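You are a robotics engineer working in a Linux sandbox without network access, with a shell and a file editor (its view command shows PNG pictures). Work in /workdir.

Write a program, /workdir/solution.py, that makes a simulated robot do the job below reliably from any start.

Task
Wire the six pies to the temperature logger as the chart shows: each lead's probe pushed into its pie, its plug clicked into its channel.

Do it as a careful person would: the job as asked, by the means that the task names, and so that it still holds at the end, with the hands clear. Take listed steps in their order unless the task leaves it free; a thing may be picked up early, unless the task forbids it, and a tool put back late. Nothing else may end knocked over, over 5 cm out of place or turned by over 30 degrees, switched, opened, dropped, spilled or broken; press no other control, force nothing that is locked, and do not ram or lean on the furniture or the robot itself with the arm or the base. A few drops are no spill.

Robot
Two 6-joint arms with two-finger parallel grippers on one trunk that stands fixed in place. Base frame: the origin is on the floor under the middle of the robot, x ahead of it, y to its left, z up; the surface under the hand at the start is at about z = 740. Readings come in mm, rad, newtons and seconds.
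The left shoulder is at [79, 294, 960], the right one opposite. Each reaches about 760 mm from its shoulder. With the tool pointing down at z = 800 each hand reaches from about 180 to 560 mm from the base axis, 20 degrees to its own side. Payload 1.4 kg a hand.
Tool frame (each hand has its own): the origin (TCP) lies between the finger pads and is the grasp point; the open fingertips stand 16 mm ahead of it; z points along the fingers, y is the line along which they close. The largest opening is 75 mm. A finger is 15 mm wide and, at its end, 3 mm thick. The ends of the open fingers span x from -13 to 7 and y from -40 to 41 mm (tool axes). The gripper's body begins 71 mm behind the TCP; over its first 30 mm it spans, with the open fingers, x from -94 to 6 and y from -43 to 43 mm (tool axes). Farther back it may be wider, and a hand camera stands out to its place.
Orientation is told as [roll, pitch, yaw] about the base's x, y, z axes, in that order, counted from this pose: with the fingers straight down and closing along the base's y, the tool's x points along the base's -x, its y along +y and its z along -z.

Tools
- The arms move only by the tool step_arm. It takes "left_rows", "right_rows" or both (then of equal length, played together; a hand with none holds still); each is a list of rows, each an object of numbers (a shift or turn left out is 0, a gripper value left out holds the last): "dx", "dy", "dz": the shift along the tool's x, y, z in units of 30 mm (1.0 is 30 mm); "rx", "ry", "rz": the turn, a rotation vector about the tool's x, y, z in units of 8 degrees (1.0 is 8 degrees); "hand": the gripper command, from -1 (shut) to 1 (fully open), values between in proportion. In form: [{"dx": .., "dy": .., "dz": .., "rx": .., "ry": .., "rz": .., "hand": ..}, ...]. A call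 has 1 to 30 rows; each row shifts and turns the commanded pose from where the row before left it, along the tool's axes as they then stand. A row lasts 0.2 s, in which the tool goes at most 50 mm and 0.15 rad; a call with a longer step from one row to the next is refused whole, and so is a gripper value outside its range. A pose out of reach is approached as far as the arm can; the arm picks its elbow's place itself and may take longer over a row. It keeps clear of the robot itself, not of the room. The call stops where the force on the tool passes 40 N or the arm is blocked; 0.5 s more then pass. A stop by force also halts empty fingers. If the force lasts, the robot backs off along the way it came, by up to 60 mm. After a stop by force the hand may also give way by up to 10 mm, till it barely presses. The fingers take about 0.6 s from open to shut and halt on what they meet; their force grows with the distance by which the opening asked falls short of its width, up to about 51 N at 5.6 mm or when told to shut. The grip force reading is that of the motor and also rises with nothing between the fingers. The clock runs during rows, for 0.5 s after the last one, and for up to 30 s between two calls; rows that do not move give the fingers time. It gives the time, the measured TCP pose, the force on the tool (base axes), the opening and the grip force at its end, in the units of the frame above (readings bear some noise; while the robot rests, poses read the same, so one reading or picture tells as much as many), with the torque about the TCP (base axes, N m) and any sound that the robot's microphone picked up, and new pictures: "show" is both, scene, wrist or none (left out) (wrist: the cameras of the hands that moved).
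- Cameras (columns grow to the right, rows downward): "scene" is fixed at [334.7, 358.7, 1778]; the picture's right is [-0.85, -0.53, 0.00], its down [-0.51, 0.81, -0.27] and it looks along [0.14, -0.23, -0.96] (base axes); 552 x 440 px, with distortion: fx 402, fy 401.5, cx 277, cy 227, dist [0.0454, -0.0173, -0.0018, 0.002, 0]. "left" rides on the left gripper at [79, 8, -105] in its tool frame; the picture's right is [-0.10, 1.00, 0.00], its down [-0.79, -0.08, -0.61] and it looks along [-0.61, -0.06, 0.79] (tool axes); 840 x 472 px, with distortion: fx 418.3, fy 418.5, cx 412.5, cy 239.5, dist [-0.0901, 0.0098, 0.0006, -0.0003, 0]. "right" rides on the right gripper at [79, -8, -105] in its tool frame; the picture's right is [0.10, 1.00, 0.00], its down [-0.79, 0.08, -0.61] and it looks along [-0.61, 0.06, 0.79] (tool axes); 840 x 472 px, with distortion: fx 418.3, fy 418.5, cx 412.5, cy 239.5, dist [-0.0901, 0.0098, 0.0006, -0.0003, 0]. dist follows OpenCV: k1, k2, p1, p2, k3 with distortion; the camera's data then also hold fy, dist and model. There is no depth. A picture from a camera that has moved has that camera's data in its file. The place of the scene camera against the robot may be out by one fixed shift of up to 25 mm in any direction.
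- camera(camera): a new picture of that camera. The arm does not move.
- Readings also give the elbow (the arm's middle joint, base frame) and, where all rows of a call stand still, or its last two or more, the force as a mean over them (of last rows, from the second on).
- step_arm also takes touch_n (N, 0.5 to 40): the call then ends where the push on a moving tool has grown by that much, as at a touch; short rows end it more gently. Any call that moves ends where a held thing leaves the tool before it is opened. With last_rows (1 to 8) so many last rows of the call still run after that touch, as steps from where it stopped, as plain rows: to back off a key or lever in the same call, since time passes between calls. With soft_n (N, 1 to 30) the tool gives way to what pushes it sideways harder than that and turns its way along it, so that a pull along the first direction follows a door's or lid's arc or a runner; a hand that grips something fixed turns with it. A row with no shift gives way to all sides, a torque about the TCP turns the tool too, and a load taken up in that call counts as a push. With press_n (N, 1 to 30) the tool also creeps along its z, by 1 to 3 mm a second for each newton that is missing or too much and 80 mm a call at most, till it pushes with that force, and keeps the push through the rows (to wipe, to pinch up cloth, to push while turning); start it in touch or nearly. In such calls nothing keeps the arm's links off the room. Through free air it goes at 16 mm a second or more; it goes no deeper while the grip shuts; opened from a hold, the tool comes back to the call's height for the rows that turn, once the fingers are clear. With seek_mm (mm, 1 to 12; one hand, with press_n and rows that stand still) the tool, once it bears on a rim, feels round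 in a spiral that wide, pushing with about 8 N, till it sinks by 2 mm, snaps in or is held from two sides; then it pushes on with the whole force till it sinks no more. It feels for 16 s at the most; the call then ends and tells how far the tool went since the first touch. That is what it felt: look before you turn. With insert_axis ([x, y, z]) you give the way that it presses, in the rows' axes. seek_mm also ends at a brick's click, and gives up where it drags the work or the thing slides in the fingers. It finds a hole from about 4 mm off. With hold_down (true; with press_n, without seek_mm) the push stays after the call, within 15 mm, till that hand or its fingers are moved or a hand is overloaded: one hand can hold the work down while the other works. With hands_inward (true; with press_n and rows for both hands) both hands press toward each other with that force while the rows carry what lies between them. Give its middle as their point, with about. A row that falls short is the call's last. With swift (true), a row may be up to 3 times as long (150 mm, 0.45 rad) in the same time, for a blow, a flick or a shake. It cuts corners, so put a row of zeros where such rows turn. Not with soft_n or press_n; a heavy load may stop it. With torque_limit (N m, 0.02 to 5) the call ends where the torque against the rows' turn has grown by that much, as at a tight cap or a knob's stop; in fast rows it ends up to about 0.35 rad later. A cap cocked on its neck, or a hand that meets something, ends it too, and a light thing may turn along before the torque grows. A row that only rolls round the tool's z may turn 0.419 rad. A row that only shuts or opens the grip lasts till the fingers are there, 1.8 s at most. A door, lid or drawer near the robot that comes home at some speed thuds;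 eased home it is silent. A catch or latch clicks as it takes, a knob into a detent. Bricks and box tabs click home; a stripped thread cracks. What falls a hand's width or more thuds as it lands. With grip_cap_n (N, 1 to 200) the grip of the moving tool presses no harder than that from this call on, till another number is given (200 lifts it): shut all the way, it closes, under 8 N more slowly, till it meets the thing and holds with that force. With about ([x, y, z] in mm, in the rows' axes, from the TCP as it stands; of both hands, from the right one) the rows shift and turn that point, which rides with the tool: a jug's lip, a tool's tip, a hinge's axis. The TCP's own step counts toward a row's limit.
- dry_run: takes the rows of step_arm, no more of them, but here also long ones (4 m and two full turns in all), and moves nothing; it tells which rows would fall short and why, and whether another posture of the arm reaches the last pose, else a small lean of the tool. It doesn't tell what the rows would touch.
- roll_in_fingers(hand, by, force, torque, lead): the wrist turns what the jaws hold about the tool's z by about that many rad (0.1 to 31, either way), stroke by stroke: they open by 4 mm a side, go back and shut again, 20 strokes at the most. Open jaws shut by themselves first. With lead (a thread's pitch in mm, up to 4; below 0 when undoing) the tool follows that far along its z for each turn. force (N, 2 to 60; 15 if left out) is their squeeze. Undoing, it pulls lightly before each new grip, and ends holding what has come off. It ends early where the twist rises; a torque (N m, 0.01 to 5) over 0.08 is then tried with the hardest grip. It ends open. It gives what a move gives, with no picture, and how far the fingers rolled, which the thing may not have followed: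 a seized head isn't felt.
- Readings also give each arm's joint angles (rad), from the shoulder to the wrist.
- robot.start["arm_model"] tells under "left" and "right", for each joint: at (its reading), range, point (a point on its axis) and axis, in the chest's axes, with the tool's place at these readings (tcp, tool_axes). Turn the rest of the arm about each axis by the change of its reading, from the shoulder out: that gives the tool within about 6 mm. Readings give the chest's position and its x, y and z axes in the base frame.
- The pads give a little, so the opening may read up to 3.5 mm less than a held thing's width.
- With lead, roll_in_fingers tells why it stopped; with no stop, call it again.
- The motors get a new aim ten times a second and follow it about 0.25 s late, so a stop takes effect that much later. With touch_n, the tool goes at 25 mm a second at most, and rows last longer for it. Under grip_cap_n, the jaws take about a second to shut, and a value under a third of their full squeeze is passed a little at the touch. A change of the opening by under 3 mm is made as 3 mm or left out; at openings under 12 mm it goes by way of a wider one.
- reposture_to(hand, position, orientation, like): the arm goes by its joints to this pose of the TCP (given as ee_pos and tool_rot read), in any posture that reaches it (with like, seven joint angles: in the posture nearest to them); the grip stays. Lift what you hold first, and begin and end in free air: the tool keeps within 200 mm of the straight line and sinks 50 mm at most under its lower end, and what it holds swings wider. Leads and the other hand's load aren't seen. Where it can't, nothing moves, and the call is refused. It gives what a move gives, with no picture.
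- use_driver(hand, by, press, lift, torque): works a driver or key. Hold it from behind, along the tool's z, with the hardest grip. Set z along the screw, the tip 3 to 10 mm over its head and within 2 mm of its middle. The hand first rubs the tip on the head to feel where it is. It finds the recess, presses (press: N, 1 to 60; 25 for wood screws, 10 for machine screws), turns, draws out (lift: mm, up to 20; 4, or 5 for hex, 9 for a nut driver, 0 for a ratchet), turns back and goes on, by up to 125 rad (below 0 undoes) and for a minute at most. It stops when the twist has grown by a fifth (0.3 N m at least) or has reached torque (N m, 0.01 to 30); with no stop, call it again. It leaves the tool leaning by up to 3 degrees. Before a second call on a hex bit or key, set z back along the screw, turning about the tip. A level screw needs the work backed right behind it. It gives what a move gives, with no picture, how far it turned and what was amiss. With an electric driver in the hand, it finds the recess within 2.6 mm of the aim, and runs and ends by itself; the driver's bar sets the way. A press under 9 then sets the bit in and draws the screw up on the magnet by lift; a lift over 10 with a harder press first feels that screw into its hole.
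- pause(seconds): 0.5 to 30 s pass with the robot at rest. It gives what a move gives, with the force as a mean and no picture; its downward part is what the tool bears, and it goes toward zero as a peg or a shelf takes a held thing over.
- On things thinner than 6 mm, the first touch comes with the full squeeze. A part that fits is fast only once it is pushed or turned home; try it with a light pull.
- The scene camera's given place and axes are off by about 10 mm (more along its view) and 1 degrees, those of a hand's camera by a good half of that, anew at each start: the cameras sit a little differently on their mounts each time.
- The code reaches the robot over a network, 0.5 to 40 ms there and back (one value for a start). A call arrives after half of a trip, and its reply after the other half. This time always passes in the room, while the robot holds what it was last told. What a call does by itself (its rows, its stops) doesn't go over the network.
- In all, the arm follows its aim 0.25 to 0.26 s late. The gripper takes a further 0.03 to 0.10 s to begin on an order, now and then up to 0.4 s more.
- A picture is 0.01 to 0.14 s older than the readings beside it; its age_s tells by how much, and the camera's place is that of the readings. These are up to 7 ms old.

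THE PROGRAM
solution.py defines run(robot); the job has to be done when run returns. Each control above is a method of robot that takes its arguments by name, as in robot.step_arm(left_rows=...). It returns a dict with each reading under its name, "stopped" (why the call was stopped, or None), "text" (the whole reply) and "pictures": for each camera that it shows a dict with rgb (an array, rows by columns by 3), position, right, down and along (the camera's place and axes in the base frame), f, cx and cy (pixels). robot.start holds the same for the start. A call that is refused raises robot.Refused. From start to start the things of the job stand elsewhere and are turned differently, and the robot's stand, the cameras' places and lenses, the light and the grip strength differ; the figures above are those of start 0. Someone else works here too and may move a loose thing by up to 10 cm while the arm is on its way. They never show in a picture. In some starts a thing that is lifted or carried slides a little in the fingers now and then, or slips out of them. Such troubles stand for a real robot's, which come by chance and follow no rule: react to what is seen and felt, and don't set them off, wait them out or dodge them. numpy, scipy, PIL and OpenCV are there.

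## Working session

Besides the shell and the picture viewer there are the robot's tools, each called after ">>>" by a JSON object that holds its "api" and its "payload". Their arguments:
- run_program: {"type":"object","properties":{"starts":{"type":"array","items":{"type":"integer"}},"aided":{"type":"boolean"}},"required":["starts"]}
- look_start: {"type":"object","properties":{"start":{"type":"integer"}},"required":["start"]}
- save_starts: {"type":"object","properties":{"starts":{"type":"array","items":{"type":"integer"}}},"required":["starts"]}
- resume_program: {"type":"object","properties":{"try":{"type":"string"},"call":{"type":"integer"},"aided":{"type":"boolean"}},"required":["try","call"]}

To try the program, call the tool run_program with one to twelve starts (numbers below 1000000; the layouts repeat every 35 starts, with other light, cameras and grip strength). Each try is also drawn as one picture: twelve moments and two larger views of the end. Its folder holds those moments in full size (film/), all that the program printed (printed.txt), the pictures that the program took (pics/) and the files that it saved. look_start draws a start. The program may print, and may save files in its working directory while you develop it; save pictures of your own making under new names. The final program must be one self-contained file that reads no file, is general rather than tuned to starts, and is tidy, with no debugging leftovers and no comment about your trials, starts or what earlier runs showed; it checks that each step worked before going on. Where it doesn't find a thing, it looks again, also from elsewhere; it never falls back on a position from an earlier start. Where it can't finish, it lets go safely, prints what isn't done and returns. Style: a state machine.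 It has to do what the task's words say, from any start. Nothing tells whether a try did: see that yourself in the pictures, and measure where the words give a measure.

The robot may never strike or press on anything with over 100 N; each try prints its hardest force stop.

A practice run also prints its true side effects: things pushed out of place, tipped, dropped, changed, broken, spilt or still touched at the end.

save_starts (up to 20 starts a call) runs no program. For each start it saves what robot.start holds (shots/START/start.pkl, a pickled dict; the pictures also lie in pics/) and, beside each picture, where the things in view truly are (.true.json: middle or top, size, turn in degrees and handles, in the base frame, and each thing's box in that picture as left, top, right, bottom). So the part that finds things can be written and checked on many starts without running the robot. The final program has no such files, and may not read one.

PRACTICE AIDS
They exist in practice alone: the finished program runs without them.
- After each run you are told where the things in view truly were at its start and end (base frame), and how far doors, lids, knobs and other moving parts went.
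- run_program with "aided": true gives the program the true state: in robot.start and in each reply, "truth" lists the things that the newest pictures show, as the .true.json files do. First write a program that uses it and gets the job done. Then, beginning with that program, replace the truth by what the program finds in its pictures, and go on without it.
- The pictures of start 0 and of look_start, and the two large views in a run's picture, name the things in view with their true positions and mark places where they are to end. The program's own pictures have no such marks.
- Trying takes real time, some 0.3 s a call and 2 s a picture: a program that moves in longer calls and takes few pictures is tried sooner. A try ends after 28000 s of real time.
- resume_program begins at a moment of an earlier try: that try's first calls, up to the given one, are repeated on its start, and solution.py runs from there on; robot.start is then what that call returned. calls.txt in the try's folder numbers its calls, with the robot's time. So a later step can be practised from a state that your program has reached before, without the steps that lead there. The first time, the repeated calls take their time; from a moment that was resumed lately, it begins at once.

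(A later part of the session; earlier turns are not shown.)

```bash
cd /workdir; cat dev/p3_ends.py dev/p4_survey.py
```

```text
# ---------------------------------------------------------------- the leads' ends in pictures

# Logarithms of red/green and blue/green, less those of the table's wood.
TINTS = {"wood": (0, 0), "crust": (.3, -.35), "grey": (-.17, .36), "red": (.85, .3), "green": (-.9, -.13),
         "blue": (-.6, 1.0), "purple": (.4, 1.35)}
BODY_RADIUS = 5.9
BODY_LENGTH = {"plug": 27.6, "probe": 33.6}
GRIP_TO_FRONT = {kind: length - 3.2 for kind, length in BODY_LENGTH.items()}
PIN_LENGTH = {"plug": 14.0, "probe": 32.0}
PIN_RADIUS = {"plug": 1.75, "probe": 1.5}
AXIS_Z = TABLE_Z + BODY_RADIUS           # height of the axis of an end that lies on the table


def wood_colour(rgb):
    pixels = rgb[::4, ::4].reshape(-1, 3) + 1.0
    red, blue = np.log(pixels[:, [0, 2]] / pixels[:, [1]]).T
    wood = (red > .05) & (red < .5) & (blue < -.3) & (blue > -.8) & (pixels[:, 1] > 45)
    return np.median(pixels[wood], 0) if wood.sum() > 500 else None


def against_wood(image, wood):
    """Logarithms of a picture's colours less those of the wood nearby, so that shade drops out."""
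    ratio = np.log((image + 3) / np.float32(wood + 3))
    small = ratio[::4, ::4]
    weight = np.float32((norm(small[..., [0, 2]] - small[..., [1]]) < .17) & (small[..., 1] > -1.5))[..., None]
    sums = cv2.GaussianBlur(np.dstack([small * weight, weight]), (0, 0), 3.5)
    return ratio - cv2.resize(sums[..., :3] / (sums[..., 3:] + .01), image.shape[1::-1])


def ramp(x):
    return np.clip(x + .5, 0, 1)


def hand_parts(width):
    """Corners of the convex parts of a gripper in its tool frame: both fingers and the body."""
    finger = np.array([[6, 0, 16], [6, 3.5, 16], [-4, 0, 16], [-4, 3.5, 16], [6, 0, -75], [6, 31, -55],
                       [6, 31, -75], [-80, 0, -58], [-70, 34, -50], [-60, 34, -75]]) + [0, width / 2, 0]
    return [finger, finger * [1, -1, 1], box_corners((-94, -60, -100), (0, 60, -57))]


def in_tool_frame(view):
    """The view with its camera's pose given in the frame of the hand that carries it."""
    view = copy.copy(view)
    view.pos, view.R = view.mount
    return view


def own_hand(view):
    """The parts of the hand that carries the camera, in the frame in which the view's pose is given."""
    p, R = view.mount
    return [view.pos + (part - p) @ R @ view.R.T for part in hand_parts(view.width)]


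class End:
    """A probe or plug: the middle of its body's front face, and the direction in which its pin points."""

    def __init__(self, kind, front, axis):
        self.kind, self.front, self.axis = kind, front, axis

    def along(self, distance):
        return self.front + np.multiply.outer(distance, self.axis)

    @property
    def tip(self):
        return self.along(PIN_LENGTH[self.kind])

    @property
    def middle(self):
        return self.along(-BODY_LENGTH[self.kind] / 2)

    @property
    def grip(self):
        return self.along(-GRIP_TO_FRONT[self.kind])

    @property
    def raised(self):
        """How much higher its middle is than when it lies level, if it rests on the table with its rear up."""
        sine, half = -self.axis[..., 2], BODY_LENGTH[self.kind] / 2
        cosine = np.sqrt(1 - sine ** 2)
        on_tip = (half + PIN_LENGTH[self.kind]) * sine + PIN_RADIUS[self.kind] * cosine
        return np.maximum(half * sine + BODY_RADIUS * cosine, on_tip) - BODY_RADIUS

    def carried(self, p, R):
        """This end, given in the frame (p, R), in the base frame."""
        return End(self.kind, p + turn(R, self.front), turn(R, self.axis))

    def strip(self, view, along, across):
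        """Points beside the axis, as a camera sees it."""
        points = self.along(along)
        return points + np.asarray(across)[..., None] * unit(np.cross(points - view.pos, self.axis))


def outline_of(kind):
    """Rows of: along, across, radius by which it bulges along, outward along and across, weight."""
    length, pin, r = BODY_LENGTH[kind], PIN_LENGTH[kind], BODY_RADIUS
    half = [(s, r, 0, 0, 1, 1) for s in np.linspace(2.5 - length, -2, 9)]
    half += [(0, t, np.sqrt((r - .3) ** 2 - t * t), 1, .2, 1.5) for t in (2.8, 3.5, 4.2)]
    half += [(-length, t, -np.sqrt((r - .3) ** 2 - t * t), -1, .2, 2.5) for t in (4.3, 4.8)]
    half += [(-length - s, 3.7 - .105 * s, 0, 0, 1, 1) for s in (4.5, 6.5, 8.5)]
    half += [(s, PIN_RADIUS[kind], 0, 0, 1, .7) for s in np.linspace(5, pin - 5, 5)] + [(pin - .3, .3, 0, 1, 0, .5)]
    return np.vstack([half, np.array(half) * [1, -1, 1, 1, -1, 1]])


OUTLINES = {kind: outline_of(kind) for kind in BODY_LENGTH}


class Sight:
    """A view in which ends of one colour are sought, leaving out what lies behind the given convex parts.

    An end is sought among those that place(x) gives for stacks of parameters x, scaled to about a mm.
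    Of its outline, only what lies less than `back` behind the front face is used."""

    def __init__(self, view, colour, hidden=(), back=50.0):
        self.view, self.back = view, back
        self.image = cv2.GaussianBlur(view.rgb.astype(np.float32), (0, 0), .7)
        self.logs = np.log(self.image + 15) @ np.float32(2 * np.eye(3) - 1 / 3)     # tints count double
        ratio = against_wood(self.image, view.wood)
        tint, brightness = ratio[..., [0, 2]] - ratio[..., [1]], ratio.mean(-1)
        distance = {name: norm(tint - np.float32(centre)) for name, centre in TINTS.items()}

        def share(*names):
            nearest = lambda inside: np.min([d for name, d in distance.items() if (name in names) == inside], 0)
            return ramp((nearest(False) - nearest(True)) / .3)

        self.neutral = share("grey", "wood", "crust")
        if colour == "white":
            self.own = share("grey") * ramp((brightness - .1) / .2)
        elif colour == "black":
            sheen = 2.6 * np.clip(tint[..., 1] - tint[..., 0], 0, .52) ** 2
            self.own = share("grey", "wood") * ramp((sheen - .72 - brightness) / .2)
        else:
            self.own = share(colour)
        self.bare = share("wood", "crust") * ramp((brightness + .65) / .25) * ramp((.4 - brightness) / .2)
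        self.ratio = ratio  # dev
        self.shown = 1 - np.float32(silhouette(view, hidden))
        self.layers = np.dstack([self.logs, self.own])

    def table(self, kind):
        return OUTLINES[kind][OUTLINES[kind][:, 0] > -self.back]

    def outline(self, end):
        """Points of the outline of a stack of ends, their outward directions, and their weights where in view."""
        along, across, bulge, out_along, out_across, weight = self.table(end.kind).T[..., None]
        axis = end.axis[:, None]
        points = end.front[:, None] + along * axis
        sideways = np.cross(unit(points - self.view.pos), axis)
        sine = np.clip(norm(sideways), .35, 1)[..., None]
        points = points + (bulge * np.sqrt(1 - sine ** 2) * axis + across * sideways) / sine
        shown, seen = self.view.sample(points, self.shown)
        return points, (out_along * axis + out_across * sideways) / sine, weight[:, 0] * shown * seen

    def quality(self, end):
        """How well the picture shows the outlines of a stack of ends, from 0 to 1, and the share of them in view."""
        points, outward, weight = self.outline(end)
        table = self.table(end.kind)
        inner, outer = (self.view.sample(points + sign * outward, self.layers)[0] for sign in (-1, 1))
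        body, side = table[:, 0] < 0, np.int32(table[:, 1] > 0)
        votes = weight[:, None] * (body & (side == [[0], [1]])) + 1e-6
        paint = (votes @ inner / votes.sum(-1, keepdims=True))[:, side]
        unlike = lambda a, b: 1 - 1 / (1 + np.sum((a - b)[..., :3] ** 2, -1) / .12)
        edge = unlike(inner, outer)
        painted = np.maximum(unlike(outer, paint) - unlike(inner, paint), inner[..., 3] - outer[..., 3])
        value = np.where(table[:, 0] <= 0, (edge + painted) * (.3 + .2 * inner[..., 3]), edge)
        seen = weight.sum(1) / table[:, 5].sum()
        return np.sum(value * weight, 1) / table[:, 5].sum() / (.7 * seen + .3), seen

    def search(self, place, spans):
        """The best parameters on a grid of unit steps, and their quality."""
        trials = np.array(list(itertools.product(*[np.arange(-n, n + 1.0) for n in spans])))
        scores = self.quality(place(trials))[0] - .03 * np.sum((trials / np.maximum(spans, 1)) ** 2, 1)
        return trials[scores.argmax()], scores.max()

    def refine(self, place, x, spread):
        """The end near place(x) whose outline lies on the picture's edges; spread is how far from 0 x may be."""
        for reach in (1.4, 1.0, .8):
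            points, outward, weight = (part[0] for part in self.outline(place(x[None])))
            steps = np.linspace(-reach, reach, 15)
            profile = self.view.sample(points[:, None] + steps[:, None] * outward[:, None], self.image)[0]
            slope = norm(np.gradient(profile, steps, axis=1)) ** 4 + 1e-3
            edges = self.view.project(points + (slope @ steps / slope.sum(1))[:, None] * outward)
            normals = self.view.project(points + outward) - self.view.project(points)
            normals *= (np.sqrt(weight) * np.minimum(slope.max(1) ** .25 / 30, 1) / .15 / norm(normals) ** 2)[:, None]
            for _ in range(3):
                trials = x + .01 * np.eye(len(x) + 1, len(x), -1)
                r = np.sum((self.view.project(self.outline(place(trials))[0]) - edges) * normals, -1)
                J, trust = (r[1:] - r[0]) / .01, 1 / (1 + r[0] ** 2 / 4)
                prior = 1 / np.square(spread)
                x = x - np.linalg.solve(J * trust @ J.T + np.diag(prior), J * trust @ r[0] + prior * x)
        stack = place(x[None])
        end = End(stack.kind, stack.front[0], stack.axis[0])
        end.quality, end.seen = (value[0] for value in self.quality(stack))
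        return end

    def band(self, end, layer, first, last, across):
        """A layer's values in rows across the axis, from first to last along it; rows out of view are left out."""
        points = end.strip(self.view, np.arange(first, last)[:, None], [across])
        shown, seen = self.view.sample(points, self.shown)
        seen = (seen & (shown > .5)).all(1)
        return self.view.sample(points, layer)[0][seen if seen.mean() > .5 else seen & False]

    def needle(self, end, first, last):
        """How clearly a thin colourless line runs along the axis ahead of the body, from 0 to 1; NaN if hidden."""
        across = [-3.6, -1.2, -.6, 0, .6, 1.2, 3.6]
        band, neutral = (self.band(end, layer, first, last, across) for layer in (self.logs, self.neutral))
        band = band[neutral.min(1) > .5]
        contrast = norm(band[:, 1:-1, None] - band[:, None, [0, -1]]).min(2).max(1)
        return ramp((np.median(contrast) - .26) / .24) if len(band) > 2 else np.nan

    def pointing(self, end):
        """Above 0 if what is ahead of the body differs more from it in colour than what is behind it."""
        length = BODY_LENGTH[end.kind]
        bands = [self.band(end, self.logs, first, first + 7, [-1, 0, 1]) for first in (5, -length / 2 - 3, -length - 11)]
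        if min(map(len, bands)) == 0:
            return np.nan
        ahead, body, behind = (np.median(band.max(1), 0) for band in bands)
        return np.tanh(norm(ahead - body) - norm(behind - body))


def level_end(kind, middle, yaw):
    """Placing of an end that lies level: along, across, and turned in steps of 4 degrees."""
    def place(x):
        axis = about_z(yaw + 4 * x[:, 2])[..., 0]
        return End(kind, middle + x[:, :2] @ about_z(yaw).T[:2] + axis * BODY_LENGTH[kind] / 2, axis)
    return place


def pitched_end(kind, middle, yaw, eye):
    """Placing as in level_end, but with the rear held up by 18 degrees and steps of 6, on the same line of sight."""
    def place(x):
        level = level_end(kind, middle, yaw)(x)
        axis = (about_z(heading(level.axis)) @ about_y(np.maximum(18 + 6 * x[:, 3], 0)))[..., 0]
        toward = eye - level.middle
        centre = level.middle + toward * (End(kind, level.front, axis).raised / toward[:, 2])[:, None]
        return End(kind, centre + axis * BODY_LENGTH[kind] / 2, axis)
    return place


def likely_bodies(sight, middle, half, z):
    """Middles and directions of the blobs in a patch that have the size of an end's body."""
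    grid = plane_grid(middle[0] - half[0], middle[0] + half[0], middle[1] - half[1], middle[1] + half[1], z, 1.5)
    own, seen = sight.view.sample(grid, sight.own * sight.shown)
    offsets = 1.5 * np.stack(np.mgrid[-13:14, -13:14], -1)
    yaws, responses = np.arange(0, 180, 12), []
    for yaw in yaws:
        along, across = np.moveaxis(offsets @ about_z(yaw)[:2, :2], -1, 0)
        strips = [(np.abs(along) < 17) & (np.abs(across - at) < width) for at, width in ((0, 5), (-10, 2), (10, 2))]
        inner, *sides = (cv2.filter2D(own * seen, -1, strip / strip.sum()) for strip in strips)
        responses.append(inner - .45 * np.sum(sides, 0))
    best = np.max(responses, 0)
    for _ in range(6):
        peak = np.unravel_index(best.argmax(), best.shape)
        if best[peak] < .4:
            return
        yaw = yaws[np.argmax([response[peak] for response in responses])]
        yield grid[peak], yaw
        best[np.all(np.abs((grid - grid[peak]) @ about_z(yaw)) < [34, 9, 1], -1)] = 0


def end_at(sight, kinds, middle, yaw):
    """The end that best explains a blob, with its score and whether its kind and direction are sure; or None."""
    fits = []
    for kind, flip in itertools.product(kinds, (0, 180)):
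        place = level_end(kind, middle, yaw + flip)
        end = sight.refine(place, sight.search(place, (9, 3, 3))[0], np.full(3, 9.0))
        signs = np.array([sight.needle(end, 5, 11), sight.pointing(end), sight.needle(end, 17, 30) - .5])
        end.score = end.quality + np.nan_to_num(signs) @ [.1, .25, .3 if kind == "probe" else -.3]
        end.told = np.isfinite(signs[1:1 + len(kinds)]).all()
        fits.append(end)
    end, second = sorted(fits, key=lambda end: -end.score)[:2]
    across = sight.band(end, sight.own, 3 - BODY_LENGTH[end.kind], -2, [-10, -4, -2, 0, 2, 4, 10])
    across = across.mean(0) if len(across) else np.zeros(7)
    end.filled = np.sort(across[1:6])[2] - .35 * across[[0, 6]].sum()
    end.lead = end.score - second.score
    end.sure = end.lead > (.08 if end.told else .25) and end.seen > .7 and end.quality > .45
    return end if end.score > .5 and end.quality > .33 and end.filled > .5 else None


def lying_ends(sight, kinds, middle, half, z=AXIS_Z):
    """The ends that lie level in a patch, the clearest first."""
    ends = filter(None, (end_at(sight, kinds, *blob) for blob in likely_bodies(sight, middle, half, z)))
    ends = sorted(ends, key=lambda end: -end.score)
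    return [end for k, end in enumerate(ends) if all(norm(end.middle - other.middle) > 11 for other in ends[:k])]


def near_held(held):
    """Placing near a held end, in the tool frame: along it, across it, toward a finger, swung and skewed."""
    sideways = np.array([0.0, 1, 0])
    across = unit(np.cross(sideways, held.axis))

    def place(x):
        axis = unit(about_y(2 * x[:, 3]) @ held.axis + .04 * x[:, 4:] * sideways)
        return End(held.kind, held.grip + x[:, :3] @ [held.axis, across, sideways] + GRIP_TO_FRONT[held.kind] * axis, axis)
    return place


# ---------------------------------------------------------------- survey

def home_pose(arm):
    return np.array([270.0, arm.side * 350, 950]), leaning(0, 0)


def go_home(rig, *arms):
    rig.drive({arm: arm.path([home_pose(arm)]) for arm in arms or rig.arms})
    for arm in arms or rig.arms:
        if not arm.in_step:
            arm.get_in_step()


def nearest_in_reach(arm, p, R, toward):
    """The first pose with some room to the joints' limits on the way from (p, R) to another pose."""
    share = np.linspace(0, 1, 11)[:, None]
    ps, Rs = p + share * (toward[0] - p), R @ rot(share * rotvec(R.T @ toward[1]))
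    good = arm.room(ps, Rs) > .04
    k = np.argmax(good) if good.any() else -1
    return ps[k], Rs[k]


def viewpoint(arm, target, distance, yaw, tilt, ahead=0.0):
    """A pose near the one whose camera sees target from this far, some degrees above its fingertips."""
    R = leaning(yaw, tilt)
    camera = arm.mount[0]
    sight = about_y(ahead) @ unit(FINGERTIP * [1, 0, 1] - camera)
    p = target - R @ (camera + distance * sight)
    radial = heading(target - arm.base)
    easy = arm.base * [1, 1, 0] + about_z(radial) @ [340, 0, min(p[2], 930)]
    return nearest_in_reach(arm, p, R, (easy, leaning(radial, max(tilt, 15))))


def measure_hands(rig):
    """Find where each camera sits by its fingertips, seen against the table at several openings."""
    for shift, opening in ((0, 75), (25, 45), (50, 75), (-25, 45), (75, 60), (-50, 75), (100, 45)):
        arms = [arm for arm in rig.arms if len(arm.fingertips) < 6]
        if not arms:
            return
        poses = {arm: (home_pose(arm)[0] + [abs(shift) + 30, arm.side * shift, -30], leaning(0, 0)) for arm in arms}
        rig.drive({arm: arm.path([pose]) for arm, pose in poses.items()}, opening)
        for arm in arms:
            arm.measure_fingertips(arm.look())
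    if min(len(arm.fingertips) for arm in rig.arms) < 3:
        raise Trouble("the fingertips are not seen")


def holes_from_here(arm, kind, middle, half, adjust=lambda view: None):
    """Places of the holes seen with the fingers open and shut, which hide different parts of the picture."""
    z = PIE_Z if kind == "pie" else SOCKET_Z
    found = []
    for opening in (0, FULL_OPENING) if arm.width < 30 else (FULL_OPENING, 0):
        if abs(arm.width - opening) > 5:
            arm.stay(opening=opening)
        view = arm.look()
        adjust(view)
        pixels = find_holes(view, kind, middle, half)
        for point in view.on_plane(pixels, z) if len(pixels) else []:
            if all(norm(point - other) > 4 for other in found):
                found.append(point)
        yield np.reshape(found, (-1, 3))


def pattern_pose(model, found, middle, reach, tolerance):
    """(x, y, yaw) of a pattern of six holes if all of them are among those found."""
    pairs = match_pattern(model + np.r_[middle[:2], 0], found, reach, .45, tolerance)
    if len(pairs) < 6:
        return None
    points = found[[pairs[k] for k in range(6)]]
    centre = points.mean(0)
    factor = np.vdot(model @ [1, 1j, 0], (points - centre) @ [1, 1j, 0]) / np.sum(model ** 2)
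    return np.r_[centre[:2], np.degrees(np.angle(factor))] if abs(abs(factor) - 1) < .17 else None


def find_tin(rig):
    for x, y in ((340, 30), (270, 30), (410, 30), (340, 120), (340, -60), (420, 120), (260, -60)):
        arm = rig.left if y > 0 else rig.right
        if abs(rig.other(arm).pose[0][1]) < 280:
            go_home(rig, rig.other(arm))
        arm.move(viewpoint(arm, np.array([x, y, PIE_Z]), 320, 0, 0, ahead=3))
        for found in holes_from_here(arm, "pie", (350, 30), (220, 300)):
            rig.tin = pattern_pose(PIE_GRID, found, (350, 30), 300, 10)
            if rig.tin is not None:
                return arm
    raise Trouble("the tin is not found")


def find_logger(rig, arm):
    rig.logger = rig.tin + [150, 0, 0]
    guess = np.r_[rig.logger[:2], PIE_Z]

    def adjust(view):
        pixels = find_holes(view, "pie", rig.tin, (130, 160))
        if len(pixels) >= 4:
            pairs = match_pattern(rig.holes[:6], view.on_plane(pixels, PIE_Z), 38, .15, 7)
            if len(pairs) >= 4:
                rig.fit_view(view, rig.holes[list(pairs)], pixels[list(pairs.values())])

    for dy, yaw, distance, ahead in ((0, -10, 290, -5), (30, -25, 270, 0), (-30, 0, 260, 4), (0, -35, 240, 6)):
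        arm.move(viewpoint(arm, guess + [0, dy, 0], distance, arm.side * yaw, 0, ahead))
        for found in holes_from_here(arm, "socket", guess, (100, 200), adjust):
            pose = pattern_pose(SOCKET_ROW, found, guess, 130, 3.5)
            if pose is not None:
                rig.logger = pose
                return
    raise Trouble("the logger is not found")


def calibrate_arm(rig, arm):
    """Look at tin and logger from postures like those of the work."""
    tin, logger = np.r_[rig.tin[:2], PIE_Z], np.r_[rig.logger[:2], SOCKET_Z]
    between = (2 * tin + logger) / 3
    radial = heading(between - arm.base)
    s = arm.side
    looks = [(between, 300, -s * 10, 0, 3), (between, 270, radial, 10, 5), (tin, 270, -s * 5, -12, 6),
             (tin, 260, radial - s * 40, 5, 8), (between + [0, s * 130, 0], 290, s * 10, 0, 0),
             (between, 270, -s * 85, 15, 8), (between, 280, radial - s * 25, 45, 16), (tin, 230, radial, 35, 10),
             (logger, 220, radial + s * 10, 35, 5), (between, 290, s * 15, 30, 12)]
    for look in looks:
        arm.move(viewpoint(arm, *look), opening=0)
        view = arm.look()
        if len(rig.identify_holes(view, *((60, .18) if len(arm.sightings) < 2 else (25, .1)))) >= 4:
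            arm.sightings.append(view)
            rig.calibrate()
    if len(arm.sightings) < 5:
        raise Trouble("the %s camera does not see enough of the holes" % arm.name)


class Top:
    """The top of the tin or of the logger, with the look by which it is found again if it is moved."""

    STEP = 1.5
    # The kind of hole, the index of the first, their pattern, the height and the outline.
    SHAPES = {"tin": ("pie", 0, PIE_GRID, PIE_Z, (-96, 81, -128, 128)),
              "logger": ("socket", 6, SOCKET_ROW, SOCKET_Z, (-34, 62, -127, 127))}

    def __init__(self, rig, name, views):
        self.rig, self.name = rig, name
        self.kind, self.first, self.pattern, self.z, self.outline = self.SHAPES[name]
        detail, weight = np.moveaxis([self.patch(view, self.detail(view), self.pose, 0) for view in views], 1, 0)
        self.look = np.float32(detail.sum(0) / (weight.sum(0) + .5))

    @property
    def pose(self):
        return getattr(self.rig, self.name)

    def detail(self, view):
        """The picture's brightness or, for the tin, warmth; and where the hand leaves it in view."""
        red, green, blue = cv2.split(np.log(view.rgb + np.float32(15)))
        return np.dstack([green if self.name == "logger" else red - blue, 1 - silhouette(view, own_hand(view))])

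    def patch(self, view, detail, pose, margin):
        """The contrasts on the top as it would be at a pose, and their weights."""
        x0, x1, y0, y1 = self.outline + margin * np.array([-1, 1, -1, 1])
        values, seen = view.sample(placed(plane_grid(x0, x1, y0, y1, 0, self.STEP), pose, self.z), detail)
        level, weight = values[..., 0], values[..., 1] * seen
        blur = lambda sigma: cv2.GaussianBlur(level * weight, (0, 0), sigma) / (cv2.GaussianBlur(weight, (0, 0), sigma) + 1e-3)
        return np.tanh(3 * (blur(1) - blur(7 if self.name == "logger" else 22))) * weight, weight

    def match(self, view, reach=114):
        """The pose at which the view shows the top best, and by how much that beats its present pose."""
        detail, turns, scores = self.detail(view), np.arange(-24, 25, 3), []
        overlap = lambda a, b: cv2.matchTemplate(a, b, cv2.TM_CCORR)
        for degrees in turns:
            new, weight = self.patch(view, detail, self.pose + [0, 0, degrees], reach)
            energy = overlap(new ** 2, np.ones_like(self.look)) * (overlap(weight, self.look ** 2) + .3 * np.sum(self.look ** 2))
            scores.append(overlap(new, self.look) / np.sqrt(np.maximum(energy, 1)))
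        scores, middle = np.array(scores), int(reach / self.STEP)
        k, i, j = np.unravel_index(scores.argmax(), scores.shape)
        pose = self.pose + [0, 0, turns[k]]
        pose[:2] = placed(np.array([i - middle, j - middle, 0]) * self.STEP, pose, 0)[:2]
        here = scores[len(turns) // 2, middle - 1:middle + 2, middle - 1:middle + 2].max()
        H.log("match", self.name, pose - self.pose, f"{scores.max():.2f} here {here:.2f}")  # dev
        return pose, scores.max(), scores.max() - here

    def holes_seen(self, view, pose, taken=False, within=10.5):
        """{index in the pattern: place} of the free holes, or the taken ones, that show near their places at a pose."""
        pixels = find_holes(view, self.kind, pose, (100, 130))
        if not len(pixels):
            return {}
        sought = [k for k in range(6) if (self.first + k in self.rig.standing) == taken]
        offsets = view.on_plane(pixels, self.z) - placed(self.pattern, pose, self.z)[sought, None]
        nearest = {k: row[norm(row).argmin()] for k, row in zip(sought, offsets) if norm(row).min() < within}
        return {k: placed(self.pattern[k], pose, self.z) + offset for k, offset in nearest.items()}

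    def hole_near(self, view, index, place):
        """Where, level with a place at which it is expected, a view shows a hole or its neighbours put it; else None."""
        pixels = find_holes(view, self.kind, place, (25, 25))
        gaps = norm(np.cross(view.rays(pixels), place - view.pos)) if len(pixels) else np.array([np.inf])
        if gaps.min() < 5.5:
            return view.on_plane(pixels[gaps.argmin()], place[2])
        seen = self.sight(view, index)
        return None if seen is None else view.on_plane(view.project(seen), place[2])

    def fitted(self, pose, seen):
        """The pose, corrected by holes that were seen."""
        indices, places = list(seen), np.reshape(list(seen.values()), (-1, 3))
        misfit = lambda x: np.r_[(placed(self.pattern[indices], pose + x, self.z) - places).ravel() / .5, x / [6, 6, 1.5]]
        return pose + least_squares(misfit, np.zeros(3), loss="soft_l1").x

    def track(self, view):
        """Take note if the view shows that the top has been moved; whether it shows the top at all."""
        pose, seen = self.pose, self.holes_seen(view, self.pose)
        if len(seen) < (2 if self.name == "logger" else 4):
            found, score, gain = self.match(view)
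            if score > .42 and gain > .22:
                pose, seen = found, self.holes_seen(view, found)
            elif not seen and score - gain < .3:
                return False
        pose = self.fitted(pose, seen)
        if norm(placed(self.pattern, pose, 0) - placed(self.pattern, self.pose, 0)).max() > 8:
            H.log("MOVED", self.name, pose - self.pose, list(seen))  # dev
            setattr(self.rig, self.name, pose)
        return True

    def sight(self, view, index):
        """Where a hole is by this view's reckoning, even if only its neighbours show; None if they do not."""
        seen, k = self.holes_seen(view, self.pose), index - self.first
        holes = placed(self.pattern, self.pose, self.z)
        H.log("holes", index, {self.first + j: (place - holes[j])[:2].round(1).tolist() for j, place in seen.items()})  # dev
        while k in seen or len(seen) > 1:
            fitted, points, pixels = copy.copy(view), holes[list(seen)], view.project(list(seen.values()))
            if self.rig.fit_view(fitted, points, pixels, (2.5, .7)) < 1.5:
                return view.pos + view.R @ ((holes[k] - fitted.pos) @ fitted.R)
            del seen[max(seen, key=lambda j: norm(seen[j] - holes[j]))]
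        return None


def look_over(rig):
    """Look at tin and logger from above, to find them again if they have been moved; the taken holes that are empty."""
    arm, empty = rig.left if rig.tin[1] > 0 else rig.right, set()
    for top in rig.tops:
        arm.move(viewpoint(arm, np.r_[top.pose[:2], top.z], 320, -10 * arm.side, 0, ahead=8), opening=0)
        view = arm.look()
        top.track(view)
        empty |= {top.first + k for k in top.holes_seen(view, top.pose, taken=True, within=4)}
        H.draw(view, [], "over", sc=1)  # dev
    go_home(rig, arm)
    H.log("empty", empty)  # dev
    return empty


def survey(rig):
    """Find tin and logger, and calibrate both arms on them."""
    for arm in rig.arms:
        arm.sightings = []
    go_home(rig)
    measure_hands(rig)
    first = find_tin(rig)
    find_logger(rig, first)
    for arm in (first, rig.other(first)):
        calibrate_arm(rig, arm)
        go_home(rig, arm)
    if not rig.row_is_known():
        raise Trouble("the sockets are never seen all together")
    views = rig.left.sightings + rig.right.sightings
    rig.tops = Top(rig, "tin", views), Top(rig, "logger", views)
    for arm in rig.arms: arm.sightings = []  # dev
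```

```bash
cd /workdir; cat dev/p5_pick.py dev/p6_pivot.py
```

```text
# ---------------------------------------------------------------- finding and picking up an end

GRIP = np.array([-.4, 0, 16 - BODY_RADIUS])      # where the axis of a held end passes between the pads
LIGHT_GRIP, FULL_GRIP = 3, 200
RELEASE_OPENING = 22
SEEMS_FARTHER = 2.0                              # by how much blur makes a held end look too far from the camera


def holding(arm):
    return 8.5 < arm.width < 13.5


def hand_points(width):
    """Points all over a gripper and its camera, in the tool frame."""
    parts = hand_parts(width) + [box_corners((58, -25, -130), (100, 25, -90))]
    share = np.linspace(0, .5, 4)[:, None, None, None]
    points = np.vstack([(share * part[:, None] + (1 - share) * part[None]).reshape(-1, 3) for part in parts])
    return points[np.unique(np.round(points / 4), axis=0, return_index=True)[1]]


def hand_clearance(rig, p, R, opening):
    return rig.clearance(p[..., None, :] + hand_points(opening) @ inverse(R)).min(-1)


def ends_in_view(rig, arm, colour, kinds, middle, half):
    furniture = [placed(box_corners(low, high), pose, 0) for pose, low, high in rig.boxes()]
    view = arm.look()
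    ends = lying_ends(Sight(view, colour, furniture + own_hand(view)), kinds, middle, half)
    H.log("ends", colour, *[f"| {e.kind} {e.middle} {heading(-e.axis):.0f} q{e.quality:.2f} s{e.score:.2f} l{e.lead:.2f} f{e.filled:.2f} {e.sure}" for e in ends])  # dev
    H.draw(view, ends, "ends", sc=1)  # dev
    return ends


def seek(rig, arm, colour, kinds, hint):
    """Look the table over, beginning at hint, for an end of the first of the kinds that still lie on it."""
    places = [np.array([x, rig.tin[1] + arm.side * y, AXIS_Z]) for x, y in
              ((370, 220), (380, 340), (490, 270), (270, 280), (470, 420), (300, 420), (250, 180), (540, 180))]
    places.sort(key=lambda place: norm(place - hint) + 1e3 * (norm(place - hint) < 60))
    doubtful = []
    for place in [hint] + places:
        arm.move(viewpoint(arm, place, 330, 0, 0, ahead=3), opening=FULL_OPENING)
        ends = ends_in_view(rig, arm, colour, kinds, place, (200, 250))
        for end in sorted(ends, key=lambda end: end.kind != kinds[0])[:2]:
            if end.kind == kinds[0] or not end.sure:
                arm.move(viewpoint(arm, end.middle, 280, np.clip(heading(-end.axis), -60, 60), 0, ahead=9))
                for close in ends_in_view(rig, arm, colour, kinds, end.middle, (75, 75)):
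                    if close.kind == kinds[0] and close.score > .7:
                        alike = [other for other in doubtful if norm(other.tip - close.tip) < 12]
                        if close.sure or len(alike) > 1:
                            return close
                        doubtful.append(close)
    if not doubtful:
        raise Trouble("the %s %s is not found" % (colour, kinds[0]))
    return max(doubtful, key=lambda end: end.score + end.lead)


def grasp_pose(end, tilt, roll, height=0.0, aside=0.0):
    R = rot(np.multiply.outer(np.radians(roll), end.axis)) @ leaning(heading(-end.axis), tilt)
    return end.grip + R @ ([0, aside, -height] - GRIP), R


def plan_grasp(rig, arm, end):
    """Tilt and roll with which the hand reaches a lying end clear of tin and logger; None if there are none."""
    leans = np.array(list(itertools.product((0, 8, 16, 24, -10), (0, 7, -7, 14, -14, 20, -20))), float)
    tilt, roll = leans.T
    room = np.minimum(*(arm.room(*grasp_pose(end, tilt, roll, height)) for height in (-8, 50)))
    gap = hand_clearance(rig, *grasp_pose(end, tilt, roll), 22)
    cost = np.abs(roll) + .4 * np.abs(tilt) + 5 * np.maximum(0, 5 - gap) + 200 * np.maximum(0, .1 - room) + 1e3 * (room < .01)
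    for k in np.argsort(cost)[:12]:
        H.log("grasp plan", leans[k], f"gap {gap[k]:.0f} room {room[k]:.2f} cost {cost[k]:.0f}")  # dev
        if cost[k] < 100 and arm.reaches(*(grasp_pose(end, *leans[k], height) for height in (50, -12))):
            return leans[k]
    return None


def refit(view, colour, end, spans, table=None):
    """A lying end as a new picture shows it, and that picture's Sight; table is its height, once it has been felt."""
    sight = Sight(view, colour, own_hand(view))
    lying = end.kind, view.on_plane(view.project(end.middle), (table or TABLE_Z) + BODY_RADIUS), heading(end.axis)
    place = level_end(*lying)
    found = sight.refine(place, sight.search(place, spans)[0], np.full(3, 9.0))
    was_pitched = end.axis[2] < 0
    if found.quality < .82 and (was_pitched or table is None):
        place = pitched_end(*lying, view.pos)
        pitched = sight.refine(place, sight.search(place, spans + (2,))[0], np.full(4, 9.0))
        H.log(f"level q{found.quality:.2f} pitched {-pitched.axis[2] * 57:.0f} q{pitched.quality:.2f}")  # dev
        if pitched.axis[2] < -.12 and pitched.quality > found.quality + (.03 if was_pitched else .08):
            found = pitched
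    H.log("refit", found.middle - end.middle, f"{heading(-found.axis):.1f} q{found.quality:.2f} seen{found.seen:.2f}")  # dev
    H.draw(view, [found], "refit", 100)  # dev
    if found.quality < .25:
        raise Trouble("the %s %s has moved" % (colour, end.kind))
    return found, sight


def bare_beside(sight, end):
    """How far the table is bare on either side of the place where a lying end is gripped."""
    across, reaches = np.arange(7.5, 19), []
    for sign in (-1, 1):
        points = end.grip + np.arange(-5, 8)[:, None, None] * end.axis + sign * across[:, None] * np.cross(end.axis, UP)
        points[..., 2] = TABLE_Z + 3
        clutter = sight.view.sample(points, (1 - sight.bare) * sight.shown)[0].mean(0)
        reaches.append(across[np.argmax(np.r_[clutter[:-1] > .3, True])])
    return np.array(reaches)


def in_hand(view, colour, held, spans, spread, trust=0.0, known=None):
    """The held end, in the tool frame, as its hand's camera shows it.

    Its size tells its distance only roughly, so that gets the given trust. For the rest the end
    keeps its expected distance or, if a known direction is given, its expected place along that."""
    view = in_tool_frame(view)
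    sight, place = Sight(view, colour, own_hand(view)), near_held(held)
    found = sight.refine(place, sight.search(place, spans)[0], np.array(spread))
    H.draw(view, [found], "hand", 100)  # dev
    if not holding(view) or found.quality < .2:
        raise Trouble("the %s %s is not in the fingers" % (colour, held.kind))
    ray = unit(found.tip - view.pos)
    known = ray if known is None else known
    farther = (found.grip - held.grip) @ known / (ray @ known)
    found.front = found.front - ray * ((1 - trust) * farther + trust * SEEMS_FARTHER)
    H.log("in hand", found.grip, f"swing {swing_of(found):.1f} skew {found.axis[1] * 57:.1f} farther {farther:.1f} q{found.quality:.2f} seen{found.seen:.2f} w{view.width} needle {sight.needle(found, 17, 30):.2f}")  # dev
    return found


def in_hand_again(view, colour, held):
    """The held end as a new picture shows it, unless that shows it less clearly than an earlier one did."""
    found = in_hand(view, colour, held, (4, 2, 1, 0, 1), (4, 2.5, 2, .7, 2), trust=.3)
    held.quality -= .02
    return found if found.quality > held.quality - .05 else held


def lower_to_table(arm, p, R, depths):
    """Go down along the fingers past a pose until they bear on the table; its height by the arm's reckoning."""
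    for depth in depths:
        arm.nudge(p + depth * R[:, 2], R, free=depth < 0)
        if depth > 0 and arm.pose[0][2] - p[2] + depth > 2 and arm.force[2] > 1.5:
            break
    p, R = arm.pose
    return p[2] + np.min(np.vstack(hand_parts(arm.width)[:2]) @ R[2])


def approach(rig, arm, colour, end):
    """Bring the hand over a lying end; the end, the hand's lean, and how far the table is bare beside it."""
    lean = plan_grasp(rig, arm, end)
    if lean is None:
        raise Trouble("the %s %s lies where the hand cannot take it" % (colour, end.kind))
    p, R = grasp_pose(end, *lean, 50)
    above = np.r_[p[:2], max(p[2], arm.pose[0][2] - 25)]
    arm.move(*(nearest_in_reach(arm, point, R, (p, R)) for point in (above, p + 14 * end.axis)), opening=34)
    end, sight = refit(arm.look(), colour, end, (8, 8, 2))
    return end, lean, bare_beside(sight, end)


def pick(arm, colour, end, lean, bare):
    """Take a lying end by the rear of its body; the end in the tool frame."""
    gaps = np.clip(bare - 5, 4.5, 11)
    gaps = np.maximum(gaps, np.minimum(bare - 5, 20 - gaps[::-1]))
    aside, slack = (gaps[1] - gaps[0]) / 2, np.clip(gaps.min() - 7, 1.5, 3)
    over = lambda height: grasp_pose(end, *lean, height, aside)
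    lifted = lambda: end.grip[2] - end.middle[2] + end.raised
    H.log("landing", bare, gaps)  # dev
    arm.move(over(14), step=15, opening=max(gaps.sum(), 14))
    end = refit(arm.look(), colour, end, (3, 3, 1))[0]
    arm.nudge(*over(9))
    depths = (-3, 3, 7, 11)
    for again in (True, True, False):
        table = lower_to_table(arm, *over(-lifted()), depths)
        end = refit(arm.look(), colour, end, (4, 4, 1), table)[0]
        p, R = arm.pose
        miss = (end.grip - p) @ R - GRIP + [0, aside, 0]
        H.log("at table", miss, f"table {table:.1f} lifted {lifted():.1f}")  # dev
        if not again or lifted() > 3 or abs(miss[0]) < 1.5 and abs(miss[1]) < slack + 1:
            break
        arm.nudge(*over(2 + max(miss[2], 0)), free=False)
        depths = (3, 7)
    if lifted() > 3:
        arm.settle(*over(0), tolerance=1.2, rounds=2)
    p, R = arm.pose
    arm.stay(opening=0, grip_cap_n=FULL_GRIP)
    H.log("gripped", arm.width)  # dev
    if not holding(arm):
        raise Trouble("the fingers did not close on the %s %s alone" % (colour, end.kind))
    arm.move(over(20), nearest_in_reach(arm, p + 90 * UP, R, home_pose(arm)), step=20)
    axis = unit(end.axis @ R * [1, 0, 1])
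    held = End(end.kind, (end.grip - p) @ R * [1, 0, 1] + GRIP_TO_FRONT[end.kind] * axis, axis)
    return in_hand(arm.look(), colour, held, (6, 0, 1, 0, 1), (9, 2, 2, .5, 2), known=unit(np.cross(axis, [0, 1, 0])))


def set_down(rig, arm, held, near):
    """Lay the held end on open table near a place, letting it swing level about its tip in a light grip."""
    spots = near * [1, 1, 0] + np.array([[x, arm.side * y, TABLE_Z] for x in range(-60, 121, 30) for y in range(-60, 121, 30)])
    cost = norm(spots - near) + 4 * np.maximum(75 - rig.clearance(spots), 0) + 4 * np.maximum(rig.tin[0] - 30 - spots[:, 0], 0)
    spot = spots[cost.argmin()]
    tilts = np.clip(swing_of(held) - 90, -15, 0) + np.arange(0, 41, 10)
    Rs = leaning(heading(spot - arm.base) / 2, tilts)
    k = np.argmax(np.minimum(arm.room(spot + 90 * UP, Rs), arm.room(spot, Rs)) > .04)
    R, level = Rs[k], swung(held, 90 + tilts[k])
    tip = spot + R @ (level.tip - level.grip)
    p = tip - R @ held.tip
    above = nearest_in_reach(arm, np.r_[p[:2], 900], R, home_pose(arm))
    arm.move(above, (np.r_[p[:2], max(p[2], TABLE_Z + 16) + 20], R))
    arm.stay(opening=0, grip_cap_n=LIGHT_GRIP)
    for share in np.linspace(0, 1, 6):
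        end = swung(held, swing_of(held) + share * (swing_of(level) - swing_of(held)))
        p = tip - R @ end.tip
        arm.nudge(np.r_[p[:2], max(p[2], TABLE_Z + 16)], R, free=False)
        if arm.force[2] > 9:
            break
    arm.relax()
    arm.stay(2, opening=RELEASE_OPENING)
    arm.move((arm.pose[0] + 30 * UP, R), above, step=25)


# ---------------------------------------------------------------- swinging an end in the fingers
#
# An end is picked up crosswise to the fingers, but it goes in upright. The other hand's
# fingertip swings it in a light grip; its swing is the angle from the fingers to its pin.

PUSHING_EDGE = np.array([6.0, 0, 5])     # the point of the shut fingers that bears on the pin
LEVER = 8.0                              # how far ahead of the body it bears
FACING = 50                              # the swing at which the pin lies flat on those fingers


def swing_of(held):
    return np.degrees(np.arctan2(held.axis[..., 0], held.axis[..., 2]))


def swung(held, swing):
    axis = about_y(swing) @ UP
    return End(held.kind, held.grip + GRIP_TO_FRONT[held.kind] * axis, axis)


def pusher_pose(holder, meeting, held, swing, lead=0.0, back=0.0):
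    """Pose of the other hand whose fingers hold the pin at a swing; lead is added along its push."""
    push, along = about_y(FACING) @ [-1, 0, 0], np.array([0.0, holder.side, 0])
    R = np.c_[push, np.cross(along, push), along]
    contact = swung(held, swing).front + about_y(swing) @ [PIN_RADIUS[held.kind] - lead, 0, LEVER]
    return meeting[0] + meeting[1] @ (contact - R @ (PUSHING_EDGE + [0, 0, back])), meeting[1] @ R


def plan_meeting(rig, holder, held, tether):
    """A pose of the holding hand, beside the tin, at which both arms have room and the lead stays slack."""
    pusher, s = rig.other(holder), holder.side
    options = np.array(list(itertools.product((-10, -50, 30), (190, 160, 130, 90), (35, 45, 25), (20, 10, 30))), float)
    dx, dy, yaw, tilt = options.T
    p = np.c_[rig.tin[0] + dx, rig.tin[1] + s * dy, np.full(len(dx), 935)]
    R = rot(np.radians(-20 * s) * about_z(-s * yaw)[..., 0]) @ leaning(-s * yaw, tilt)
    room = holder.room(p, R)
    for swing, lead, back in ((120, 0, 80), (120, 0, 0), (25, 20, 0)):
        room = np.minimum(room, pusher.room(*pusher_pose(holder, (p, R), held, swing, lead, back)))
    cost = np.abs(options - options[0]) @ [3e-4, 4e-4, 6e-4, 6e-4] - np.minimum(room, .2)
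    if tether is not None:
        cost += .003 * np.maximum(norm(p - tether) - 290, 0)
    best = cost.argmin()
    H.log("meeting", options[best], f"room {room[best]:.2f}")  # dev
    return p[best], R[best]


def watch(holder, colour, held, shift, least, most):
    """The held end as the other hand's camera sees it, within shift of its place and between two swings."""
    view = holder.rig.other(holder).look()
    p, R = holder.pose
    view.pos, view.R = (view.pos - p) @ R, R.T @ view.R
    sight, place = Sight(view, colour, back=13), near_held(swung(held, (least + most) / 2))
    x = 2 * sight.search(lambda x: place(2 * x), (shift // 2, shift // 2, 0, int(most - least) // 8 + 1, 0))[0]
    x = x + sight.search(lambda dx: place(x + dx), (2, 2, 0, 3, 0))[0]
    found = sight.refine(place, x, np.array([20, 20, .5, 50, .3]))
    H.log("watch", found.grip, f"swing {swing_of(found):.1f} q{found.quality:.2f} seen{found.seen:.2f} w{holder.width}")  # dev
    H.draw(view, [found], "watch", 90, 1)  # dev
    if found.quality < .25 or not holding(holder):
        raise Trouble("the held %s %s is not seen from the side" % (colour, held.kind))
    return found


def loosen(arm):
    for _ in range(3):
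        arm.stay(opening=0, grip_cap_n=LIGHT_GRIP)
        if arm.squeeze < 13:
            return
        arm.stay(2, opening=0, grip_cap_n=FULL_GRIP)
    raise Trouble("the grip does not loosen")


def meet(rig, holder, held, tether):
    """Bring the held end and the other hand's shut fingers near each other."""
    pusher = rig.other(holder)
    meeting = plan_meeting(rig, holder, held, tether)
    p, R = holder.pose
    raised = nearest_in_reach(holder, np.r_[p[:2], max(p[2], 890)], R, meeting)
    waiting = pusher_pose(holder, meeting, held, 120, back=130)
    rig.drive({holder: holder.path([raised, meeting]),
               pusher: pusher.path([nearest_in_reach(pusher, *waiting, pusher_pose(holder, meeting, held, 120))])}, 0)


def pivot(rig, holder, colour, held, least, wanted, most):
    """Swing the held end toward wanted, till it is under most; the end in the tool frame."""
    pusher, meeting = rig.other(holder), holder.pose
    swing = swing_of(held)
    pose = lambda end, swing, lead=0, back=0: pusher_pose(holder, meeting, end, swing, lead, back)
    pusher.move(pose(held, swing + 30, back=50), pose(held, swing + 30), step=25)
    seen = first = watch(holder, colour, held, 8, swing - 28, swing + 14)
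    swing, lead = swing_of(seen), 8.0
    for _ in range(3):
        pusher.nudge(*pose(first, swing + 8))
        loosen(holder)
        for _ in range(8):
            aim = max(wanted, swing - 35, least + .35 * (swing - least))
            pusher.nudge(*pose(first, aim, lead), free=False)
            seen = watch(holder, colour, seen, 4, aim - 22, swing + 4)
            swing = swing_of(seen)
            lever = ((pusher.pose[0] + pusher.pose[1] @ PUSHING_EDGE - holder.pose[0]) @ holder.pose[1] - seen.front) @ seen.axis  # dev
            H.log(f"aim {aim:.0f} lead {lead:.1f} lever {lever:.1f} slid", seen.grip - first.grip, pusher.force, holder.squeeze)  # dev
            if swing < min(wanted + 5, most):
                break
            lead = min(lead + np.clip(.6 * np.radians(swing - aim) * GRIP_TO_FRONT[held.kind], -7, 6), 26)
        holder.stay(opening=0, grip_cap_n=FULL_GRIP)
        pusher.nudge(*pose(first, swing + 25), free=False)
        seen = watch(holder, colour, seen, 4, swing - 8, swing + 12)
        swing = swing_of(seen)
        if swing < most + 1.5:
            break
    slid = (seen.grip - first.grip) * [1, 0, .5]
    return swung(End(held.kind, held.front + slid, held.axis), swing)


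def part(rig, holder):
    """Take the other hand away from the held end and home."""
    pusher = rig.other(holder)
    p, R = pusher.pose
    pusher.move(nearest_in_reach(pusher, p - 70 * R[:, 2] + 15 * UP, R, home_pose(pusher)), home_pose(pusher))
```

```bash
cd /workdir; grep -n -E "^(21[6-9]|22[0-7]) " runs/031_start84/trace.txt | cut -c1-400 | head -30; grep -n -E "18[5-9]\.|19[0-9]\.|20[0-5]\." runs/031_start84/log.txt | cut -c1-260 | head -40; ls runs/031_start84/dbg | sed -n 1,200p | tr '\n' ' ' | cut -c1-1500
```

```text
216:216 187.2 dry_run {'right_rows': 3} every row is in reach
217:217 188.5 step_arm {'right_rows': 4} [516.0, -6.8, 830.6] F[-0.7, -0.4, 2.2] w10.4 g51.8
218:218 189.5 step_arm {'right_rows': 2} [517.2, -6.6, 832.7] F[3.4, 3.1, 1.7] w10.4 g52.0
219:219 195.2 step_arm {'right_rows': 2} [516.4, -6.5, 832.2] F[-0.1, 0.9, 0.7] w22.4 g0.1
220:220 196.4 step_arm {'right_rows': 3} [506.3, -13.9, 850.4] F[1.8, 1.2, -2.1] w22.4 g0.1
221:221 197.9 step_arm {'right_rows': 5} [466.8, -40.3, 914.1] F[3.2, 1.7, 1.0] w22.4 g0.1
222:222 197.9 camera {'camera': 'right'}
223:223 200.0 step_arm {'right_rows': 7} [429.4, -65.2, 918.4] F[-5.6, -4.0, -0.2] w22.4 g0.1
224:224 202.1 step_arm {'right_rows': 8} [292.1, -340.9, 947.7] F[0.8, 3.6, -4.1] w22.8 g1.7
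225:225 202.9 reposture_to {'hand': 'right', 'position': [292.1, -340.9, 947.7], 'orientation': [0.011, -0.05799999999999983, -0.04200000000000001], 'like': [-0.164, -0.016, 0.0, 1.962, 1.14, 1.553, -0.122]}
226:226 204.4 step_arm {'left_rows': 5} [310.4, 160.4, 931.6] F[-1.3, 0.1, -0.6] w75.0 g0.2
227:227 204.4 camera {'camera': 'left'}
21:[84 74] meeting [-10. 190.  35.  20.] room 0.48
89:[164 142] meeting [-10. 190.  35.  20.] room 0.48
133:[224 202] RESYNC right None [13.  15.5 -5. ] ['t: 202.1']
154:[241 216] meeting [-10. 190.  35.  20.] room 0.46
215:[310 289] meeting [-10. 190.  35.  20.] room 0.48
0070_ends.png 0072_ends.png 0075_refit.png 0077_refit.png 0081_refit.png 0084_hand.png 0087_watch.png 0091_watch.png 0093_watch.png 0095_watch.png 0098_watch.png 0100_hand.png 0105_aim.png 0105_hand.png 0109_hand.png 0109_touch.png 0113_hand.png 0113_touch.png 0140_left.png 0143_ends.png 0145_ends.png 0148_refit.png 0150_refit.png 0154_refit.png 0157_refit.png 0161_refit.png 0164_hand.png 0167_watch.png 0171_watch.png 0173_watch.png 0175_watch.png 0177_watch.png 0179_watch.png 0182_watch.png 0184_hand.png 0189_aim.png 0189_hand.png 0193_hand.png 0193_touch.png 0222_left.png 0227_ends.png 0229_ends.png 0232_refit.png 0234_refit.png 0238_refit.png 0241_hand.png 0244_watch.png 0248_watch.png 0250_watch.png 0252_watch.png 0255_watch.png 0257_hand.png 0263_trouble.png 0283_over.png 0285_over.png 0288_ends.png 0290_ends.png 0293_refit.png 0295_refit.png 0301_refit.png 0304_refit.png 0307_refit.png 0310_hand.png 0313_watch.png 0317_watch.png 0319_watch.png 0321_watch.png 0323_watch.png 0325_watch.png 0327_watch.png 0329_watch.png 0331_watch.png 0334_watch.png 0338_watch.png 0340_watch.png 0342_watch.png 0344_watch.png 0346_watch.png 0348_watch.png 0350_watch.png 0352_watch.png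 0355_watch.png 0357_hand.png 0363_trouble.png 0383_over.png 0385_over.png 0388_ends.png 0390_ends.png 0393_refit.png 0395_refit.png 0399_refit.png 0400_trouble.png 0407_over.png 0409_over.png 0412_ends.png 0414_ends.png 0417_refit.png 0419_refit.png 0423_refit.png 0426_refit.png 0428_trouble.png 0435_over.png 
```

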